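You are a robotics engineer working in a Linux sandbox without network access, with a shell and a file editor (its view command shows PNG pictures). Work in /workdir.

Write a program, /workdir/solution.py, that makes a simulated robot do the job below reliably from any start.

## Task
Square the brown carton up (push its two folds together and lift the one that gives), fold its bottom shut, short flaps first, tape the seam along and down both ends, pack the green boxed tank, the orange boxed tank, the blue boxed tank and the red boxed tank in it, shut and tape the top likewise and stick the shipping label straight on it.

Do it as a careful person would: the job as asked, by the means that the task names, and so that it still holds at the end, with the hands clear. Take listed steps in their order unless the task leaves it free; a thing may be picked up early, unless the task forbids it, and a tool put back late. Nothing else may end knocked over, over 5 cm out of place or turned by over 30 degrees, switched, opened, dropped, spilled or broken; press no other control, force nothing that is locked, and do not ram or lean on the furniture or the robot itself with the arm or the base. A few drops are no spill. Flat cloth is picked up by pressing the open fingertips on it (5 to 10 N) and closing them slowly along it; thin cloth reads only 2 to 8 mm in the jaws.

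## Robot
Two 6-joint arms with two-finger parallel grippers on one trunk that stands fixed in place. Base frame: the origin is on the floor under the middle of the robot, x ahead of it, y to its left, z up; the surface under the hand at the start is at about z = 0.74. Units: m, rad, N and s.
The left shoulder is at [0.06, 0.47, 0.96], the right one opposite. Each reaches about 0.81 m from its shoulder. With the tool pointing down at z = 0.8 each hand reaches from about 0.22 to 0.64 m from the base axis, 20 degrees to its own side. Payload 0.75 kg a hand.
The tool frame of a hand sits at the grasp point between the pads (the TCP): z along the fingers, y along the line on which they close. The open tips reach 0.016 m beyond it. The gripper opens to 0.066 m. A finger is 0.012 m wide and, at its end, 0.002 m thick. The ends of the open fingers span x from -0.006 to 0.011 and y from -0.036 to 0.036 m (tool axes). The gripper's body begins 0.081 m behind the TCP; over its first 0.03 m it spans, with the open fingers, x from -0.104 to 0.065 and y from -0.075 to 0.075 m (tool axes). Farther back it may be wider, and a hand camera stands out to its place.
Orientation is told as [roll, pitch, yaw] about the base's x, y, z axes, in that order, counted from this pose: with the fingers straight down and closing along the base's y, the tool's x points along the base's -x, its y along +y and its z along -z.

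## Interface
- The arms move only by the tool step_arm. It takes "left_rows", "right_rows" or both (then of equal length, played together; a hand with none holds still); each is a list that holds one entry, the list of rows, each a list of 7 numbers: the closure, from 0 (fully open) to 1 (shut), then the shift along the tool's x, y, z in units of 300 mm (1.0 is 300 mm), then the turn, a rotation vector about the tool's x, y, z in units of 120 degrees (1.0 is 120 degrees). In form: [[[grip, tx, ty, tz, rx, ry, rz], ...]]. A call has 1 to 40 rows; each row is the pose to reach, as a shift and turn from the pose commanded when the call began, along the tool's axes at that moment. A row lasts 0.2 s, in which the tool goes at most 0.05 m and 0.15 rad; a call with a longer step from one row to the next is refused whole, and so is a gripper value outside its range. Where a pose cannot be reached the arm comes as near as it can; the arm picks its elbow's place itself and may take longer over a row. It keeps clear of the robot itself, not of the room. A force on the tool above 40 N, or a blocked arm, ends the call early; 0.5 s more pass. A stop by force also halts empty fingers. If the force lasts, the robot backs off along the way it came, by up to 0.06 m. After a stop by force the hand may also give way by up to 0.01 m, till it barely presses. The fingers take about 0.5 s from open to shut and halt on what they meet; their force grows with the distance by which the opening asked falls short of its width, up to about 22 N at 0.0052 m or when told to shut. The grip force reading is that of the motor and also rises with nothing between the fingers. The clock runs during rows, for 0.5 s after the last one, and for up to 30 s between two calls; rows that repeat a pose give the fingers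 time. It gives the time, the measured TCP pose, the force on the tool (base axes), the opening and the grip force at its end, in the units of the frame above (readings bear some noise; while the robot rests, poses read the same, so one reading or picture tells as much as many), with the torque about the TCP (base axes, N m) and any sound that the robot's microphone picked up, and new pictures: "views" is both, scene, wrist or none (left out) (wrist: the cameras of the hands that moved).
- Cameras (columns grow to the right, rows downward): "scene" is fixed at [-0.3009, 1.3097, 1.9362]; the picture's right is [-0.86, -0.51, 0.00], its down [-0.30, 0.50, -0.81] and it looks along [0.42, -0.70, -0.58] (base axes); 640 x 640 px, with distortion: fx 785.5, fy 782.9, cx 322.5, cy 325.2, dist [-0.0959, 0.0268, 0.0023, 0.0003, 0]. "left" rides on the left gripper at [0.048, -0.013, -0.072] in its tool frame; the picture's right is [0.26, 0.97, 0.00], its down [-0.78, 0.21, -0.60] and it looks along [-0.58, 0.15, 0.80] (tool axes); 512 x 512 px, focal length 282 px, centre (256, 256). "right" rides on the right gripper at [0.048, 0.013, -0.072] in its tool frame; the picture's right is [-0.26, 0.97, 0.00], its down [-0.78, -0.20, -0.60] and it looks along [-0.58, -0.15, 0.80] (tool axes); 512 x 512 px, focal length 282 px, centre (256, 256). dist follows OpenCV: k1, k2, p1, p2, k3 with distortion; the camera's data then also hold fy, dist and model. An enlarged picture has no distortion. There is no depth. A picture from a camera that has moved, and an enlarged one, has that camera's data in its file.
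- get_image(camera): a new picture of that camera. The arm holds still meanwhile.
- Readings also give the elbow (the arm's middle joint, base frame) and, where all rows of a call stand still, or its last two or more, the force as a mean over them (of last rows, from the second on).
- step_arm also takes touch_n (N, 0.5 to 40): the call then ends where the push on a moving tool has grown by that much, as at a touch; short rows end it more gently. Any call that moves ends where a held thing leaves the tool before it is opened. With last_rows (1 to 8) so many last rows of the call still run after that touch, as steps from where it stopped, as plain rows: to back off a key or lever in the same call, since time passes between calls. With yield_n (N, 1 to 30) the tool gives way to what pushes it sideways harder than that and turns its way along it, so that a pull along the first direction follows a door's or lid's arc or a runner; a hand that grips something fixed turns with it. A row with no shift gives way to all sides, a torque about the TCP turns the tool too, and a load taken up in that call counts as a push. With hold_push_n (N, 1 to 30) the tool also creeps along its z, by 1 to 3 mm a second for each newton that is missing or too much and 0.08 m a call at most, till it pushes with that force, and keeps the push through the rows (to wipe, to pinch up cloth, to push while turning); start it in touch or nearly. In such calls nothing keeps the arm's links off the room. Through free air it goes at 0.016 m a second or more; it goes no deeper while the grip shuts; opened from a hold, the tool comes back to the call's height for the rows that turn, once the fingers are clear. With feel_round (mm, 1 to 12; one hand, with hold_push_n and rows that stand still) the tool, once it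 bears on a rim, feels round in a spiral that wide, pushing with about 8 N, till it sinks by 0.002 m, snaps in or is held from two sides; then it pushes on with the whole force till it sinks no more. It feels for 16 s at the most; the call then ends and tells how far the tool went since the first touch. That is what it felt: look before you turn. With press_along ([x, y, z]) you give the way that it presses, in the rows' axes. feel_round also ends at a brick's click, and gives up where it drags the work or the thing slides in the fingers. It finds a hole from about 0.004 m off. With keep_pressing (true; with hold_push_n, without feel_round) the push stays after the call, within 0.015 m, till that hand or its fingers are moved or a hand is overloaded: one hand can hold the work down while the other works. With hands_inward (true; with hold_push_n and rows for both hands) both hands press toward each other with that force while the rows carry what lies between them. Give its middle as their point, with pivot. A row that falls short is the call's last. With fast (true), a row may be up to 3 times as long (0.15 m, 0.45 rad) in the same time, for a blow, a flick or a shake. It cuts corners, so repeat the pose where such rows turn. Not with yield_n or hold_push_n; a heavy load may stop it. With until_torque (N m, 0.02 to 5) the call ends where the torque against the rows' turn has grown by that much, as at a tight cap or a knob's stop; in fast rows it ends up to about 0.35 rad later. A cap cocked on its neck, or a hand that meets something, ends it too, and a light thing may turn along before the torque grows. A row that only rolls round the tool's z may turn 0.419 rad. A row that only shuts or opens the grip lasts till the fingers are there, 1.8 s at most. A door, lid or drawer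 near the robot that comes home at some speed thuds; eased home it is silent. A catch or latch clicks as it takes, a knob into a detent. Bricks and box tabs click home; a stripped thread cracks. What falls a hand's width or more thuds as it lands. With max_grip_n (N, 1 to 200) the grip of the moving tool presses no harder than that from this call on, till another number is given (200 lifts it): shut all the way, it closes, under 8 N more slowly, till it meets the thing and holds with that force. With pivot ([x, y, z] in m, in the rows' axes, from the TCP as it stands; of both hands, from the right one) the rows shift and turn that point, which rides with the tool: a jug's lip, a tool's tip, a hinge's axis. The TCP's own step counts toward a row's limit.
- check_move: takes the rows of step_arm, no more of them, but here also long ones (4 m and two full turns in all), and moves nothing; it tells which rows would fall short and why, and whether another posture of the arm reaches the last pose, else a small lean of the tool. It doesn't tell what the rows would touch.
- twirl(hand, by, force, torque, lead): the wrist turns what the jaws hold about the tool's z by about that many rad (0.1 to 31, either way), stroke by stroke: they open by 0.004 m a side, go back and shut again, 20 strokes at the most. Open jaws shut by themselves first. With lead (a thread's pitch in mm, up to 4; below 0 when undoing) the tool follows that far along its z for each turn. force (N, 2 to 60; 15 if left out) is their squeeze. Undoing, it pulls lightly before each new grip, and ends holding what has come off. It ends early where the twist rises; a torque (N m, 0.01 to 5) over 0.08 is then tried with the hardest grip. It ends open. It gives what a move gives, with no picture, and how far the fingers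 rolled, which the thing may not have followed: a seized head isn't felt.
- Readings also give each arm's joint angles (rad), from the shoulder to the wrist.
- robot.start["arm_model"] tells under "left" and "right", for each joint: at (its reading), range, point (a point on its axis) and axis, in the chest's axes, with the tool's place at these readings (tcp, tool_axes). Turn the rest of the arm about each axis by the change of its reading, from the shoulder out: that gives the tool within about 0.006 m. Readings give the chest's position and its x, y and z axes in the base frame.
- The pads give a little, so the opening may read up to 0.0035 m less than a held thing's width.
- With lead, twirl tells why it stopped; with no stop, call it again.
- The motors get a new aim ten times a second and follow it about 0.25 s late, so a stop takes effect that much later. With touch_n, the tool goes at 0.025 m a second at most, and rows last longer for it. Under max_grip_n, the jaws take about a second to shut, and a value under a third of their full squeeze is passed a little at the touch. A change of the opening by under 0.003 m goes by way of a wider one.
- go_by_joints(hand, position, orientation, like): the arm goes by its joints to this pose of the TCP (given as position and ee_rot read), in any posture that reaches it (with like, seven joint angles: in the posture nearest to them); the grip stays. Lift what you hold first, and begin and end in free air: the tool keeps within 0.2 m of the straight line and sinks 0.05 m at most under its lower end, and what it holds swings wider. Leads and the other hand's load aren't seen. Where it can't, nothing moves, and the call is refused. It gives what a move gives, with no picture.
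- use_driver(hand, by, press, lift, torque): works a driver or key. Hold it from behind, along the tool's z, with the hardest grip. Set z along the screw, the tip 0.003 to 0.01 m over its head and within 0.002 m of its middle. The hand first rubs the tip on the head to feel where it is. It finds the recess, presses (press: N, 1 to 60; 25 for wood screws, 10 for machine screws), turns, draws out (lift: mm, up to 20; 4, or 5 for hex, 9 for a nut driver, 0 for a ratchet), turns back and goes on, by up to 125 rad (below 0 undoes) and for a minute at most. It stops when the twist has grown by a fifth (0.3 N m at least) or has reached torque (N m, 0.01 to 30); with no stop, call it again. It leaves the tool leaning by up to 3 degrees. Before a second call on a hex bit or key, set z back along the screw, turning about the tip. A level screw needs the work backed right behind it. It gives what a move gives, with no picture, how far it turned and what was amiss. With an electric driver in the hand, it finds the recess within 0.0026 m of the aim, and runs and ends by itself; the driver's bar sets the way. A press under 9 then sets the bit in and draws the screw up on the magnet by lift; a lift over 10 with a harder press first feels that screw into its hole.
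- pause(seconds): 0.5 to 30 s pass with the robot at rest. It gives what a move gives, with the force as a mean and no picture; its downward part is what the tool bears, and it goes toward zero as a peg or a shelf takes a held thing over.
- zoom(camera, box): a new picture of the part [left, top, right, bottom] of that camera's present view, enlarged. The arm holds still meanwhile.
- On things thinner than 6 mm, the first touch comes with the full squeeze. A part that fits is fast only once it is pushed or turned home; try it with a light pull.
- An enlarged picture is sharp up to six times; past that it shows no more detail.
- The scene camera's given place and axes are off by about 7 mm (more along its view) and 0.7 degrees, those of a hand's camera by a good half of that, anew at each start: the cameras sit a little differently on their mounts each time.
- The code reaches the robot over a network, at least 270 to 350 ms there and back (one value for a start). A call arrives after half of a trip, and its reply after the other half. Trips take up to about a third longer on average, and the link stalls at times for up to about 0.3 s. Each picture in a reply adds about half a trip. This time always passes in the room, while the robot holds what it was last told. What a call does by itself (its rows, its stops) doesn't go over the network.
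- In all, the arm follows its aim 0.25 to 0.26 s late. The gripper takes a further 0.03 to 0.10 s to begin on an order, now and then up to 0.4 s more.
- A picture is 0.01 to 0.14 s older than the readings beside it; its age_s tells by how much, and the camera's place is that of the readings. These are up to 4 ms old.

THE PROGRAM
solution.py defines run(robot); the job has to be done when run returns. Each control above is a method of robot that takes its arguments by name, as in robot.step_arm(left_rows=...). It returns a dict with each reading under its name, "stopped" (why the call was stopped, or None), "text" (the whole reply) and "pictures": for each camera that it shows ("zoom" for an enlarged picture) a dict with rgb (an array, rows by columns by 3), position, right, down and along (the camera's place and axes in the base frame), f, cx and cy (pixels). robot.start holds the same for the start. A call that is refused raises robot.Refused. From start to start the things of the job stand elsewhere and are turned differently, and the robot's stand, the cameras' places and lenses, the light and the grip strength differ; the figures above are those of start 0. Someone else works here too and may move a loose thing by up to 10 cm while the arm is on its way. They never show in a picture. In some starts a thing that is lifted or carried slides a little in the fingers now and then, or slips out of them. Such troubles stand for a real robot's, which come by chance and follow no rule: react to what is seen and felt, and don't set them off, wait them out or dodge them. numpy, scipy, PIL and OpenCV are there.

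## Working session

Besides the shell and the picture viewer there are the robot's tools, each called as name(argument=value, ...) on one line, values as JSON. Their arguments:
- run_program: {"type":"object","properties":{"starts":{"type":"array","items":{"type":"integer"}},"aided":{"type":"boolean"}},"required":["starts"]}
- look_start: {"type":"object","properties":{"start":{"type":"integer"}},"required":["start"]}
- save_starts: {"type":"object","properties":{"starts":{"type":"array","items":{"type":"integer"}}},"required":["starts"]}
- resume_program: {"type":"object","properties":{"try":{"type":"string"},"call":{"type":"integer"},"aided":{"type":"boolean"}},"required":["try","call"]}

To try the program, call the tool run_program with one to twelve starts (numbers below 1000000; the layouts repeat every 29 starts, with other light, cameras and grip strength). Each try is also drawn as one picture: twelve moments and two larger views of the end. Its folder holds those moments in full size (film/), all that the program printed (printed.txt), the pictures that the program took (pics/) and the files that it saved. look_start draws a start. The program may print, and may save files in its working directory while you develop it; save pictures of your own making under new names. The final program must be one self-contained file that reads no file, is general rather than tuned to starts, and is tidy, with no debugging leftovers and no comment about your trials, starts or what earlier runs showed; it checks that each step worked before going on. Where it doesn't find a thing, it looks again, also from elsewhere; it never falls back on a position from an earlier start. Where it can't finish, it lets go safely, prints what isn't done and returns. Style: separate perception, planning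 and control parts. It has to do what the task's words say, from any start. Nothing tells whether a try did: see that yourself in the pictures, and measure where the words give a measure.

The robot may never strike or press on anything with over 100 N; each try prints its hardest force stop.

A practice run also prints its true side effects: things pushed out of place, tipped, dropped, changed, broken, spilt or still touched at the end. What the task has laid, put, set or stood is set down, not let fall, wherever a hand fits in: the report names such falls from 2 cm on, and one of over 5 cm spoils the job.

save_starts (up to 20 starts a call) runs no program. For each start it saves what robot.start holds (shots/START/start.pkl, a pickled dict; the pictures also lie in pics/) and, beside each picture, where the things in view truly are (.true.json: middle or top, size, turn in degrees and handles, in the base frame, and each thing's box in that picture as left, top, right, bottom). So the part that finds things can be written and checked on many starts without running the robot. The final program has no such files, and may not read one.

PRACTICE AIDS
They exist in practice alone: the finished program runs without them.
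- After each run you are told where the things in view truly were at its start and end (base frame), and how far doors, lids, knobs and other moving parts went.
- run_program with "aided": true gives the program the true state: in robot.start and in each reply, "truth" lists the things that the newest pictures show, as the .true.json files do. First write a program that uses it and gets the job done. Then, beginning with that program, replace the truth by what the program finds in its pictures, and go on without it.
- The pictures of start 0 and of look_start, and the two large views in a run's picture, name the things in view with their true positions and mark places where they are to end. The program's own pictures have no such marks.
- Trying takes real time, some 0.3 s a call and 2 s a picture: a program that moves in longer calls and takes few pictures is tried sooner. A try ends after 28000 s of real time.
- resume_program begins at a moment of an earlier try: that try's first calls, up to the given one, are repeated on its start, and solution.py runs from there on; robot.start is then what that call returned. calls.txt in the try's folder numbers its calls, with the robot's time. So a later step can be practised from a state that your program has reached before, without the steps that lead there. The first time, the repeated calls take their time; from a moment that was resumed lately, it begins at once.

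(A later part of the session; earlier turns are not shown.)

```bash
cd /workdir && cat src/4_travel.py src/5_plans.py
```

```text
# ======================================================================
# Planning: free travel
# ======================================================================

TRAVEL_MARGIN = 0.025
NO_SPHERES = np.full((1, 3), 9.0), 0
TRAVEL_WEIGHT = np.array([0.5, 0.5, 0.4, 0.15, 0.2, 0.1])   # m that the hand's parts go for each rad


def block(low, high, frame=np.eye(4)):
    """An obstacle: the box between two corners given in a frame."""
    return inverse(frame @ pose(np.add(low, high) / 2)), np.abs(np.subtract(high, low)) / 2


def hand_spheres(hand, opening):
    """Spheres (x, y, z, radius in the tool frame) that cover a hand."""
    fingers = [(0.002, side * (opening / 2 + out), z, radius) for side in (-1, 1)
               for out, z, radius in ((0.002, 0.008, 0.01), (0.007, -0.015, 0.016), (0.012, -0.048, 0.028))]
    rail = [(0, y, -0.084, 0.026) for y in (-0.055, -0.02, 0.02, 0.055)]
    camera = (0.053, 0.015 if hand == "right" else -0.015, -0.08, 0.02)
    return np.array(fingers + rail + [camera, (0, 0, -0.135, 0.044), (-0.08, 0, -0.115, 0.038), (0, 0, -0.195, 0.046)])


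def arm_spheres(hand, qs, on_tool):
    """Centres of the spheres that cover an arm, for each row of joint angles, and their radii."""
    position, rotation, joints = np.tile(SHOULDER[hand], (len(qs), 1)), np.eye(3), []
    for angles, axis, link in zip(np.transpose(qs), JOINT_AXIS, LINK):
        rotation = rotation @ Rotation.from_rotvec(np.outer(angles, axis)).as_matrix()
        position = position + rotation @ link
        joints.append(position)
    forearm = np.linspace(joints[1], joints[2], 6, endpoint=False, axis=1)
    tool = position[:, None] + on_tool[:, :3] @ rotation.transpose(0, 2, 1)
    return np.concatenate([forearm, tool], axis=1), np.r_[np.full(6, 0.04), on_tool[:, 3]]


def gaps_to(centres, radii, blocks, spheres=NO_SPHERES):
    """For each placing of an arm, its distance from each block and from a cluster of spheres."""
    gaps = [np.linalg.norm(np.maximum(np.abs(apply(back, centres)) - half, 0), axis=2) for back, half in blocks]
    gaps.append((cdist(centres.reshape(-1, 3), spheres[0]) - spheres[1]).min(axis=1).reshape(centres.shape[:2]))
    return (np.array(gaps) - radii).min(axis=2).T


def joint_line(a, b, step):
    return np.linspace(a, b, int(np.linalg.norm((b - a) * TRAVEL_WEIGHT) / step) + 2)


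def joint_path(hand, corners):
    return [forward(hand, q) for a, b in zip(corners, corners[1:]) for q in joint_line(a, b, 0.015)[1:]]


def plan_travel(start, end, gaps):
    """Corners of a short path in joint space along which `gaps` stay wide, or None."""
    ends = np.array([start, end])
    at_ends = gaps(ends)

    def free(qs):
        away = cdist(qs * TRAVEL_WEIGHT, ends * TRAVEL_WEIGHT)
        needed = np.minimum((at_ends - 0.004 + 0.15 * away[:, :, None]).min(axis=1), TRAVEL_MARGIN)
        return (gaps(qs) >= needed).all(axis=1)

    def joined(a, b):
        return free(joint_line(a, b, 0.015)).all()

    if joined(start, end):
        return ends
    random = np.random.default_rng(0)
    for spread in (0.1, 0.15, 0.25):
        nodes = start + random.choice([0, 0.25, 0.5, 0.75, 1], (250, 1)) * (end - start)
        nodes += random.normal(size=nodes.shape) * random.uniform(0, spread, (250, 1)) / np.maximum(TRAVEL_WEIGHT, 0.25)
        nodes = np.clip(nodes, JOINT_LOW + 0.1, JOINT_HIGH - 0.1)
        nodes = nodes[free(nodes) & (nodes[:, 4] >= min(0.3, *ends[:, 4]))]
        firsts = np.array([start] + [node for node in nodes if joined(start, node)])
        seconds = np.array([end] + [node for node in nodes if joined(node, end)])
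        a, b = firsts * TRAVEL_WEIGHT, seconds * TRAVEL_WEIGHT
        lengths = cdist(a, a[:1]) + cdist(a, b) + cdist(b[:1], b)
        order = np.argsort(lengths, axis=None)
        for pair in order[np.unique(np.geomspace(1, len(order), 600).astype(int)) - 1]:
            first, second = firsts[pair // len(b)], seconds[pair % len(b)]
            if joined(first, second):
                return tighten([start, first, second, end], joined)
    return None


def tighten(corners, joined):
    """Pull a path taut, as far as its corners stay joined."""
    for _ in range(2):
        corners = corners[:1] + [q for a, b in zip(corners, corners[1:]) for q in ((a + b) / 2, b)]
        for share in (1, 0.5, 1, 0.5, 0.25, 0.5):
            for k in range(1, len(corners) - 1):
                moved = corners[k] + share * ((corners[k - 1] + corners[k + 1]) / 2 - corners[k])
                if joined(corners[k - 1], moved) and joined(moved, corners[k + 1]):
                    corners[k] = moved
    return corners


def furniture(edge):
    """What the arms keep out of: the table that begins at `edge`, the robot's stand, the wall and the leaning leaflet."""
    return [block((0.1, -1, 0.6), (1, 1, TABLE)), block((-0.2, -0.38, 0.6), (0.19, 0.38, 0.83)),
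            block((edge + 0.555, -1, 0.6), (1, 1, 1.6)), block((edge + 0.345, -0.05, TABLE), (1, 0.6, 0.8)),
            block((edge + 0.38, -0.05, TABLE), (1, 0.6, 0.9)), block((edge + 0.43, -0.05, TABLE), (1, 0.6, 1.005))]


def comfort(hand, tools):
    """How far (rad) a path stays from the joints' ends, from full stretch and from a straight wrist."""
    trail, room = follow(hand, postures(hand, tools[0])[0][0], list(tools))
    return min(room, min(q[4] for q in trail) - 0.1)


def clearance(hand, tools, opening, blocks, beside=NO_SPHERES):
    qs = [postures(hand, tool)[0][0] for tool in tools]
    return gaps_to(*arm_spheres(hand, qs, hand_spheres(hand, opening)), blocks, beside).min()


def vantage(hand, target, view, blocks, beside):
    """A tool pose from which the hand's camera sees a target, about as wished: azimuth, dip, distance and spin."""
    mount, random = CAMERA_MOUNT[hand], np.random.default_rng(0)
    for k in range(400):
        azimuth, dip, distance, spin = view + random.normal(size=4) * (20, 8, 0.04, 25) * k / 100
        rotation = pointing(azimuth, dip, spin) @ axes(mount[:3, :3] @ (0, -0.35, 1), x=EX).T
        tool = pose(target - distance * heading(azimuth * DEG, dip * DEG) - rotation @ mount[:3, 3], rotation)
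        if comfort(hand, [tool]) > 0.15 and clearance(hand, [tool], FULL_OPENING, blocks, beside) > 0.025:
            return tool
    return None


# ======================================================================
# Planning: the hands' poses on the things (angles in degrees)
# ======================================================================

WORK_SPOT = (0.42, -0.04, 138)     # x, y and the seam's azimuth at which both hands reach all flaps
TURN_SPOT = (0.405, -0.05, 168)
PACK_SPOT = (0.405, -0.015, 175)
AT_FOLDS = (0.135, -0.297)        # y just outside the folds of the flat carton
PARKED = {hand: forward(hand, np.array([10 * side, -20, 100, 0, 90, 0]) * DEG) for hand, side in SIDE.items()}


def spot(place, height):
    x, y, azimuth = place
    return pose((x, y, height), turn(EZ * (azimuth - 90) * DEG))


def best_of(plan, *choices):
    """The best plan over all combinations of choices; `plan` gives its merit first."""
    return max((plan(*choice) for choice in product(*choices)), key=lambda option: option[0])[1:]


def paths(steps):
    """From a list of poses by hand to lists by hand."""
    return {hand: [step[hand] for step in steps] for hand in steps[0]}


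def inward(to_left, force):
    return {hand: -side * force * to_left for hand, side in SIDE.items()}


def on_flat(frame, ys, zs, right_dip=80):
    """Both hands steep on the middle line of the lying carton, with the inner edges of their tips at these y and z."""
    return {"left": frame @ tip_at((0, ys[0], zs[0]), pointing(-90, 72, 180), 1),
            "right": frame @ tip_at((0, ys[1], zs[1]), pointing(90, right_dip), -1)}


def lifting_fold(frame, heights, angle, slack=0.0):
    """The left hand stops the lower fold while the right one has the other fold raised to this angle."""
    y, z = -0.118 - slack - 0.163 * cos(angle) - BOARD * sin(angle), 0.161 * sin(angle) - 0.004
    return on_flat(frame, (0.135, y), (heights[0], heights[1] + z), 76)


def diagonal(angle):
    """Length of the line between the two folds of the carton opened so far, and its angle with a long wall."""
    along, across = LONG + SHORT * cos(angle), SHORT * sin(angle)
    return np.hypot(along, across), np.arctan2(across, along) / DEG


def cradles(frame, middle, angle, slope, dips, gaps, backs=(0, 0)):
    """Each hand has one fold between its open fingertips; the line between the folds has this middle and slope."""
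    span, inner = diagonal(angle)
    tools = {}
    for (hand, side), dip, gap, back in zip(SIDE.items(), dips, gaps, backs):
        upper, lower = (angle - inner + slope, inner - slope)[::side]
        over, under = np.tan(min(89, upper + dip) * DEG), np.tan(max(0, lower - dip) * DEG)
        fold = middle + side * (span / 2 + BOARD + back) * np.array([0, cos(slope), -sin(slope)])
        rotation, depth = pointing(-90 * side, dip, -90 * side), gap / (over + under)
        upward = rotation[:, 1] * np.sign(rotation[2, 1])
        tools[hand] = frame @ tip_at(fold + depth * rotation[:, 2] + (gap / 2 - depth * under) * upward, rotation)
    return tools


def lying_cradles(frame, angle, backs=(0, 0)):
    span, inner = diagonal(angle)
    middle = np.array([0, 0.13 - span / 2 * cos(inner), 0.001 + span / 2 * sin(inner)])
    return cradles(frame, middle, angle, inner, (58, 70), (FULL_OPENING,) * 2, backs)


def rocked_cradles(frame, angle, dip, gaps):
    """The carton rests on its lower corner with both folds at one height."""
    return cradles(frame, np.array([0, -0.08, 0.008 + LONG * sin(diagonal(angle)[1])]), angle, 0, (dip, dip), gaps)


def rolled_cradles(middle, angle, roll, back=0.0):
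    """The carton hangs by its folds, rolled about the line between them, which is the y axis of `middle`."""
    dips = 15 * cos(roll) + np.array([-0.6, 1]) * (angle / 2 - diagonal(angle)[1]) * sin(roll)
    tools = cradles(middle @ about(0 * EZ, roll * DEG * EY), 0 * EZ, angle, 0, dips, (FULL_OPENING,) * 2, (back, back))
    return {hand: tool @ about(TIP, -EY * 20 * DEG * sin(roll)) for hand, tool in tools.items()}


def roomy_place(frame, edge, blocks):
    """Where near its present place the flat carton leaves most room for the fingers at its folds."""
    rim = [(x, y, 0.003) for x in np.linspace(-0.13, 0.13, 9) for y in (0.128, 0.05, -0.288)]
    fingers = [apply(tool, corners[8::4]) for tool in on_flat(np.eye(4), AT_FOLDS, (0, 0)).values()
               for length in (0, 0.02, 0.04) for _, corners in finger_parts(FULL_OPENING, length)]
    points = np.vstack([rim, *fingers])
    options = np.array([(x, frame[1, 3] + y, yaw) for x in np.arange(max(edge + 0.09, 0.4), 0.49, 0.01)
                        for y in np.arange(-0.08, 0.061, 0.005) for yaw in (-0.1, -0.05, 0, 0.05, 0.1)])
    places = [pose((x, y, TABLE), turn(yaw * EZ)) for x, y, yaw in options]
    gaps = gaps_to(np.vstack([apply(place, points) for place in places])[:, None], 0, blocks).min(axis=1).reshape(len(places), -1)
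    lack = np.maximum(0.012 - gaps, 0)
    cost = 8 * lack[:, :len(rim)].max(axis=1) + 0.1 * lack.sum(axis=1) + np.abs(options - (0.44, frame[1, 3], 0)) @ (0.05, 0.02, 0.04)
    return places[cost.argmin()]


def on_wall(frame, hold, out=0.0, rise=0.0):
    """Both fingertips on a wall of the standing carton; hold: the wall's azimuth, the hand's dip and its lean to the side."""
    azimuth, dip, lean = hold
    normal = heading(azimuth * DEG)
    rotation = turn(normal * lean * DEG) @ pointing(azimuth + 180, dip)
    return frame @ tip_at(normal * (OUTSIDE + out) + (0.008 + rise) * EZ, rotation, -1)


def plan_shift(start, end, blocks):
    """The two hands' holds on opposite walls with which the carton is best slid between two places."""
    def one(hand, *hold):
        tools = [on_wall(blend(start, end, share), hold, out) for share, out in ((0, 0.02), (0, 0), (0.5, 0), (1, 0), (1, 0.02))]
        return min(comfort(hand, tools), 10 * clearance(hand, tools, FULL_OPENING, blocks), 0.15) - 0.001 * (abs(hold[2]) - hold[1]), hold

    def both(azimuth):
        merits, holds = zip(*(max(one(hand, azimuth + 90 - 90 * side, dip, lean) for dip in (20, 32, 44) for lean in range(-60, 61, 20))
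                              for hand, side in SIDE.items()))
        return min(merits), *holds
    return dict(zip(HANDS, best_of(both, (0, 90))))


def on_short_flaps(rim, angle, lift=0.0):
    """The fingertips on the two short flaps, bent so far. The right hand comes from the side where its flap faces away."""
    tools = {}
    for hand, side in SIDE.items():
        radius, rotation, off = np.interp(angle, (45, 126), (0.055, 0.046)), pointing(-90 * side, 48), 0.0055 + lift
        if faces_away(rim) and side < 0:
            radius, rotation = 0.056, pointing(0, np.interp(angle, (0, 85), (62, 78)))
        place = (0.002, side * (LONG / 2 - radius * sin(angle) + off * cos(angle)), radius * cos(angle) + off * sin(angle))
        tools[hand] = rim @ tip_at(place, rotation)
    return tools


def faces_away(rim):
    return rim[0, 1] < -0.3


def over_seam(rim, x, z, dip=78):
    """The right hand steep over the middle of the carton."""
    return rim @ tip_at((x, 0, z), pointing(0, dip))


def by_long_flap(hand, rim, x, z, dip):
    """A hand reaching in flat over the long wall on its own side."""
    side = SIDE[hand]
    return rim @ tip_at((side * x, 0.05 if side > 0 else -0.02, z), pointing(190 if side > 0 else 22, dip, 180), -1)


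def on_long_edge(hand, rim, angle, lift=0.0):
    """The underside of the shut fingers bears on the edge of a long flap that is bent so far."""
    return by_long_flap(hand, rim, 0.062 - 0.074 * sin(angle), np.interp(angle, (10, 40, 50), (0.001, 0.001, 0.0065))
                        + 0.081 * cos(angle) + lift, np.interp(angle, (0, 40, 90), (6, 10, 21)))


def on_long_face(rim, angle, lift=0.0):
    """The left fingertips on the face of their long flap."""
    off = 0.004 + lift
    return by_long_flap("left", rim, SHORT / 2 - 0.05 * sin(angle) + off * cos(angle), 0.0035 + 0.05 * cos(angle) + off * sin(angle), 32)


def holding_down(top, x, y, z, dip=60, azimuth=-90):
    """The left fingertips on the shut carton."""
    return top @ tip_at((x, y, z), pointing(azimuth, dip), 1)


GUN_NECK = np.array([-0.04, -0.0185, -0.013])     # where the fingertips hold the handle


def gun_rotation(azimuth, handle):
    """The upright gun, set to run along an azimuth with its handle so far above that direction."""
    ahead = heading(azimuth * DEG)
    return axes(np.cross(EZ, ahead), x=-(cos(handle) * ahead + sin(handle) * EZ))


def gun_on(top, y, z, handle):
    """The gun with its roller in the plane of the seam."""
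    rotation = gun_rotation(90, handle)
    return top @ pose((0, y, z) - rotation @ ROLLER, rotation)


def gun_raising(lying, swivel):
    """Poses of the gun as it is swivelled, tipped and rolled upright, its nose on the table, so that it doesn't sag in the jaws."""
    hull = np.vstack([drum(ROLLER, ROLLER_RADIUS, (-0.029, 0.027)), drum(ROLL, ROLL_RADIUS, (-0.026, 0.025)),
                      box((-0.041, -0.034, -0.029), (0, 0.021, -0.027))])
    swivelled = shifted(lying @ about(ROLLER, swivel * DEG * EZ), 0.012 * EY)
    tipped, upright = swivelled @ about(GUN_NECK, 14 * DEG * EY), pose(rotation=gun_rotation(180, 80))
    poses = [swivelled]
    for share in np.linspace(0, 1, 11):
        rotation = blend(tipped, upright, share)[:3, :3]
        frame = pose(apply(swivelled, GUN_NECK) - rotation @ GUN_NECK + share * np.array([0.6 - lying[0, 3], 0.06, 0]) / 2, rotation)
        frame[2, 3] += TABLE + 0.001 - apply(frame, hull)[:, 2].min() + 0.2 * max(0, share - 0.65)
        poses.append(frame)
    return poses


def plan_gun_grasp(lying):
    """The grip, the hand's way down to the handle and the gun's way up, such that the wrist can follow."""
    def plan(dip, cant, skew, swivel):
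        grip, raising = tip_at(GUN_NECK, pointing(0, dip, 180)), gun_raising(lying, skew + swivel)
        tool = lying @ about(GUN_NECK * (1, 1, 0), np.array([cant, 0, skew]) * DEG) @ grip
        descent = [shifted(tool, 0.055 * EZ), tool]
        ease = comfort("right", descent + [frame @ grip for frame in raising])
        return min(ease, 0.1) - np.abs([dip - 56, cant, skew, swivel]) @ (0.002, 0.004, 0.003, 0.0005), grip, descent, raising
    return best_of(plan, (56, 60, 52), (0, -4, 4), (0, -6, -12, -18), (0, -12))


def tank_grip(lean=28, skew=0):
    """The tool in a tank's frame: leaning along it, so that the hand fits between the long flaps."""
    return tip_at((0.027, 0, TANK[2] / 2 - 0.016), pointing(skew, 90 - lean))


def plan_tank_grasp(tank, blocks):
    """The tank's frame, turned the way in which the left hand takes it best, and the grip."""
    def merit(frame, lean, skew):
        tools = [shifted(frame @ tank_grip(lean, skew), z * EZ) for z in (0.07, 0)]
        return (min(comfort("left", tools), 0.2) + 10 * min(clearance("left", tools, FULL_OPENING, blocks), 0.005)
                - 0.006 * (abs(lean - 28) + abs(skew)))
    options = [(tank @ pose(rotation=turn(half * np.pi * EZ)), lean, skew)
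               for half in (0, 1) for lean in (28, 22, 16, 34) for skew in (0, -8, 8, -15, 15)]
    frame, lean, skew = max(options, key=lambda option: merit(*option))
    return frame @ tank_grip(lean, skew), tank_grip(lean)


def tank_in(carton, y, height):
    """A tank across the upright carton, so high over its floor."""
    return carton @ pose((-0.01, y, TANK[2] / 2 - SHORT_HINGE + height), turn(np.pi * EZ))


def pinch(label, x, z, pitch, swing):
    """The right jaws at the free end of a label, one over the other."""
    return label @ pose((x, 0, z), turn(EY * pitch * DEG)) @ tip_at(np.zeros(3), pointing(swing, 0, -90))


def label_place(top):
    return top @ pose((-0.0415, 0, 0), turn(EZ * 90 * DEG))


def plan_pinch(label, place, blocks):
    """The swing and pitch with which the right hand both takes the label and lays it best."""
    def merit(swing, pitch):
        taking = [pinch(label, x, z, pitch, swing) for x, z in ((-0.075, 0), (-0.045, 0), (-0.06, 0.1))]
        laying = [pinch(place, -0.04, z, tilt, swing) for z, tilt in ((0.09, 15), (0.007, 28))]
        return (min(comfort("right", taking), comfort("right", laying), 0.2) - 0.004 * (pitch - 25) - 0.001 * abs(swing + 35)
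                + 10 * min(clearance("right", taking[:2], 0.016, blocks), 0.008))
    return max(((swing, pitch) for swing in range(-65, 11, 10) for pitch in (25, 30, 35, 40)), key=lambda option: merit(*option))
```

```bash
cd /workdir && cat src/6_control.py
```

```text
# ======================================================================
# Control: the arms
# ======================================================================

STIFFNESS = np.array([62, 240, 210, 78, 37, 12.0])               # N m / rad
SAG_STIFFNESS = np.array([43, 380, 330, 60, 150, 30])            # the same, against the arm's own weight
FRICTION_PLAY = np.array([0.003, 0.011, 0.009, 0.001, 0.0, 0.003])  # rad by which friction holds a joint back
LINK_MASSES = ((1, 0.79, (0.02, 0, 0.2)), (2, 0.73, (0, 0, 0.186)), (5, 0.72, (-0.008, 0, 0.1)))
ROW_TIME, ROW_SHIFT, ROW_TURN, ROW_JOINT, CALL_ROWS = 0.2, 0.0495, 0.148, 0.3, 40


class Trouble(Exception):
    """A step can't be done."""


def joint_torques(frames, point, force, last=5):
    """Joint torques caused by a force at a point of link `last`."""
    torques = np.zeros(6)
    for j in range(last + 1):
        torques[j] = np.cross(point - frames[j][:3, 3], force) @ (frames[j][:3, :3] @ JOINT_AXIS[j])
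    return torques


class Arm:
    """One arm: what it reads, where it truly is, and what to command to get it somewhere."""

    def __init__(self, hand, reply):
        self.hand = hand
        self.zero = np.zeros(6)             # true minus read joint angles
        self.mount = CAMERA_MOUNT[hand]
        self.gain = np.ones(3)              # undoes the colour cast of its camera
        self.play = FRICTION_PLAY.copy()
        self.side = np.zeros(6)             # the way each joint moved last
        self.trim = np.zeros(6)             # learnt correction of the command
        self.load = (0.0, np.zeros(3))      # mass held and its centre in the tool frame
        self.cargo = np.zeros((0, 4))       # spheres that cover what it holds
        self.push = np.zeros(3)             # force that the tool is to exert
        self.opening = FULL_OPENING
        self.read(reply)
        self.aim = self.q.copy()
        self.command = forward(hand, self.reading)
        self.unsure = True                  # the commanded pose is only an estimate

    def read(self, reply):
        self.reading = joints_from_reading(self.hand, reply[self.hand + "_joint angles"])
        self.width = reply[self.hand + "_width"]
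        self.force = np.array(reply[self.hand + "_ft_force"])

    def recalibrate(self, zero, mount):
        self.aim, self.zero, self.mount = self.aim + zero - self.zero, zero, mount

    def carry(self, grip=np.eye(4), spheres=np.zeros((0, 4)), mass=0.0, centre=np.zeros(3)):
        """Note what the hand holds; `grip` is the tool's pose in that thing's frame."""
        self.load = mass, apply(inverse(grip), centre)
        self.cargo = np.c_[apply(inverse(grip), spheres[:, :3]), spheres[:, 3]]

    @property
    def q(self):
        return self.reading + self.zero

    @property
    def tool(self):
        return forward(self.hand, self.q)

    @property
    def goal(self):
        return forward(self.hand, self.aim)

    @property
    def tip(self):
        return apply(self.tool, TIP)

    def spheres(self, qs):
        return arm_spheres(self.hand, qs, np.vstack([hand_spheres(self.hand, self.width), self.cargo]))

    def command_for(self, q, side, push):
        frames = link_frames(self.hand, q)
        own = sum(joint_torques(frames, apply(frames[link], centre), -9.81 * mass * EZ, link)
                  for link, mass, centre in LINK_MASSES)
        outer = joint_torques(frames, apply(frames[-1], self.load[1]), 9.81 * self.load[0] * EZ)
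        outer += joint_torques(frames, frames[-1][:3, 3], push)
        return forward(self.hand, q - self.zero - own / SAG_STIFFNESS + outer / STIFFNESS + side * self.play + self.trim)

    def rows_for(self, tools, push):
        """(joint aim, friction side, command) for each wanted tool pose."""
        q, side, rows = self.aim, self.side, []
        for tool in tools:
            after, spare = nearest_posture(self.hand, tool, q)
            if spare < -0.004 or joint_room(after) < 0:
                raise Trouble(f"the {self.hand} hand can't reach where it has to go")
            side = np.clip(side + (after - q) / 0.002, -1, 1)
            q = after
            rows.append((q, side, self.command_for(q, side, push)))
        return rows

    def encode(self, rows):
        back, closure = inverse(self.command), float(1 - self.opening / FULL_OPENING)
        steps = [back @ command for _, _, command in rows]
        return [[closure, *(step[:3, 3] / 0.3).tolist(), *(turn_vector(step[:3, :3]) / (120 * DEG)).tolist()]
                for step in steps]

    def arrive(self, aim, side, command):
        """Note a reached row; with the wrist nearly straight the robot may have chosen its other posture."""
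        self.aim, self.side, self.command = nearest_posture(self.hand, forward(self.hand, aim), self.q)[0], side, command

    def cut_short(self, rows, why):
        """Take over the commanded pose that the robot has set after a call that ended early."""
        corners = [self.command] + [command for _, _, command in rows]
        self.command = here = forward(self.hand, self.reading)
        if "left the tool" in why:
            self.command = self.command_for(self.q, np.zeros(6), self.push / 2)
        elif "row's line" in why:
            line = [blend(a, b, share) for a, b in zip(corners, corners[1:]) for share in np.linspace(0, 1, 11)]
            self.command = min(line, key=lambda command: np.linalg.norm(command[:3, 3] - here[:3, 3]))
        self.aim, self.unsure = self.q, True


class Rig:
    """Both arms and the cameras."""

    def __init__(self, robot):
        self.robot = robot
        self.arms = {hand: Arm(hand, robot.start) for hand in HANDS}
        self.slips = 0
        self.sounds = ""

    def __getitem__(self, hand):
        return self.arms[hand]

    def take(self, reply):
        for arm in self.arms.values():
            arm.read(reply)
        self.sounds += str(reply.get("heard") or "")
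        return reply

    def wait(self, seconds):
        self.take(self.robot.pause(seconds=seconds))

    def beside(self, hand):
        other = self[OTHER[hand]]
        centres, radii = other.spheres([other.q])
        return centres[0], radii

    def picture(self, hand):
        return Picture(self.robot.get_image(camera=hand)["pictures"][hand], self[hand], self.beside(hand))

    def set_jaws(self, **openings):
        if any(self[hand].opening != width for hand, width in openings.items()):
            self.move({}, opening=openings)

    def jump(self, hand, tool, like=None):
        """Go by the joints; afterwards the commanded pose is known exactly."""
        arm = self[hand]
        q = postures(hand, tool)[0][0] if like is None else nearest_posture(hand, tool, like)[0]
        arm.trim, arm.push = np.zeros(6), np.zeros(3)
        side = np.clip(arm.side + (q - arm.aim) / 0.002, -1, 1)
        command = arm.command_for(q, side, arm.push)
        self.take(self.robot.go_by_joints(hand=hand, position=command[:3, 3].tolist(),
                                          orientation=rotation_to_reading(command[:3, :3]),
                                          like=joints_to_reading(hand, q)))
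        arm.aim, arm.side, arm.command, arm.unsure = q, side, command, False

    def sync(self, *hands):
        """In free air, make sure of the commanded poses."""
        for arm in map(self.arms.get, hands):
            if arm.unsure:
                self.jump(arm.hand, arm.goal, like=arm.aim)

    def travel(self, hand, tool, blocks, **options):
        """Take a hand to a pose round the blocks and the other arm."""
        self.sync(hand)
        arm, beside = self[hand], self.beside(hand)
        both, spare = postures(hand, tool)
        corners = None if spare < -0.004 else plan_travel(arm.aim, both[0], lambda qs: gaps_to(*arm.spheres(qs), blocks, beside))
        if corners is None:
            raise Trouble(f"there is no free way for the {hand} hand")
        self.move({hand: joint_path(hand, corners)}, **{"speed": 0.24, "spin": 0.72, "push": {hand: 0 * EZ}, **options})

    def move(self, paths, speed=0.2, spin=0.65, opening=None, push=None, rest=0, **options):
        """Lead the hands through their lists of tool poses, in step. Returns why it stopped, or None."""
        paths = {hand: [path] if isinstance(path, np.ndarray) else list(path) for hand, path in paths.items()}
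        for hand, width in (opening or {}).items():
            self[hand].opening = width
            paths.setdefault(hand, [self[hand].goal] * max(map(len, paths.values()), default=1))
        tools = sample_paths({hand: [self[hand].goal] + path for hand, path in paths.items()}, speed, spin)
        rows = {}
        for hand, path in tools.items():
            arm = self[hand]
            wanted = np.asarray((push or {}).get(hand, arm.push), float)
            rows[hand] = arm.rows_for(path, wanted)
            rows[hand] += rows[hand][-1:] * rest
            arm.push = wanted
        return self.play(rows, options)

    def split(self, rows):
        """Cut rows that are longer than the robot takes."""
        out = {hand: [] for hand in rows}
        last = {hand: (self[hand].aim, None, self[hand].command) for hand in rows}
        for step in zip(*rows.values()):
            step = dict(zip(rows, step))
            gaps = np.array([(*apart(last[hand][2], row[2]), np.abs(row[0] - last[hand][0]).max()) for hand, row in step.items()])
            parts = int((gaps / [ROW_SHIFT, ROW_TURN, ROW_JOINT]).max()) + 1
            for hand, (q, side, command) in step.items():
                before, _, commanded = last[hand]
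                out[hand] += [(before + share * (q - before), side, blend(commanded, command, share))
                              for share in np.linspace(0, 1, parts + 1)[1:]]
            last = step
        return out

    def play(self, rows, options):
        """Send rows, call by call. A slip of what is held is noted, and the rows go on."""
        while any(rows.values()):
            rows = self.split(rows)
            part = {hand: all_rows[:CALL_ROWS] for hand, all_rows in rows.items()}
            arguments = {hand + "_rows": [self[hand].encode(some)] for hand, some in part.items()}
            reply = self.take(self.robot.step_arm(**arguments, **options))
            stopped, done = reply["stopped"], CALL_ROWS
            for hand, some in part.items():
                if stopped or "out of reach" in reply["text"]:
                    self[hand].cut_short(some, stopped or "")
                else:
                    self[hand].arrive(*some[-1])
            if "out of reach" in reply["text"]:
                raise Trouble("a hand can't reach where it has to go")
            if stopped and "left the tool" in stopped:
                self.slips += 1
                done = int(re.search(r"row (\d+)|$", stopped).group(1) or CALL_ROWS)
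            elif stopped and "touch_n" in options:
                return stopped
            elif stopped:
                raise Trouble(stopped)
            rows = {hand: all_rows[done:] or all_rows[-1:] * bool(stopped) for hand, all_rows in rows.items()}
        return None

    def push(self, forces, rest=2):
        self.move({hand: self[hand].goal for hand in forces}, push=forces, rest=rest)

    def shift(self, offsets, **options):
        self.move({hand: shifted(self[hand].goal, offset) for hand, offset in offsets.items()}, **options)

    def squeeze(self, force):
        """Let the robot itself press both hands toward each other."""
        still = {hand + "_rows": [[[1 - arm.opening / FULL_OPENING, 0, 0, 0, 0, 0, 0]] * 14] for hand, arm in self.arms.items()}
        self.take(self.robot.step_arm(**still, hold_push_n=force, hands_inward=True))
        for arm in self.arms.values():
            arm.unsure = True

    def feel(self, hands, way, most, step=0.0015, lag=0.002, point=TIP):
        """Step along `way` till each hand's point is held up; returns where that is, for those that met something."""
        met = {}
        for _ in range(int(most / step)):
            self.shift({hand: step * way for hand in hands if hand not in met})
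            for arm in map(self.arms.get, hands):
                if (apply(arm.goal, point) - apply(arm.tool, point)) @ way > lag:
                    met.setdefault(arm.hand, apply(arm.tool, point))
            if len(met) == len(hands):
                break
        return met

    def settle(self, *hands, within=0.0012, tries=3):
        """In free air, bring the hands onto their goals by the readings."""
        for _ in range(tries):
            off = [hand for hand in hands if apart(self[hand].tool, self[hand].goal)[0] > within]
            if not off:
                return
            for arm in map(self.arms.get, off):
                short = arm.aim - arm.q
                arm.trim = arm.trim + short
                arm.side = np.where(np.abs(short) > 0.002, np.sign(short), arm.side)
            self.move({hand: self[hand].goal for hand in off})


def sample_paths(paths, speed, spin):
    """One pose a row for each hand, at an even pace along paths with equally many corners."""
    times = [0.0]
    for k in range(1, len(next(iter(paths.values())))):
        gaps = np.array([apart(path[k - 1], path[k]) for path in paths.values()])
        times.append(times[-1] + (gaps / [speed, spin]).max() + 1e-6)
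    count = int(np.ceil(times[-1] / ROW_TIME))
    places = np.interp(np.linspace(0, times[-1], count + 1)[1:], times, np.arange(len(times)))
    legs = np.minimum(places.astype(int), len(times) - 2)
    return {hand: [blend(path[k], path[k + 1], place - k) for k, place in zip(legs, places)]
            for hand, path in paths.items()}
```

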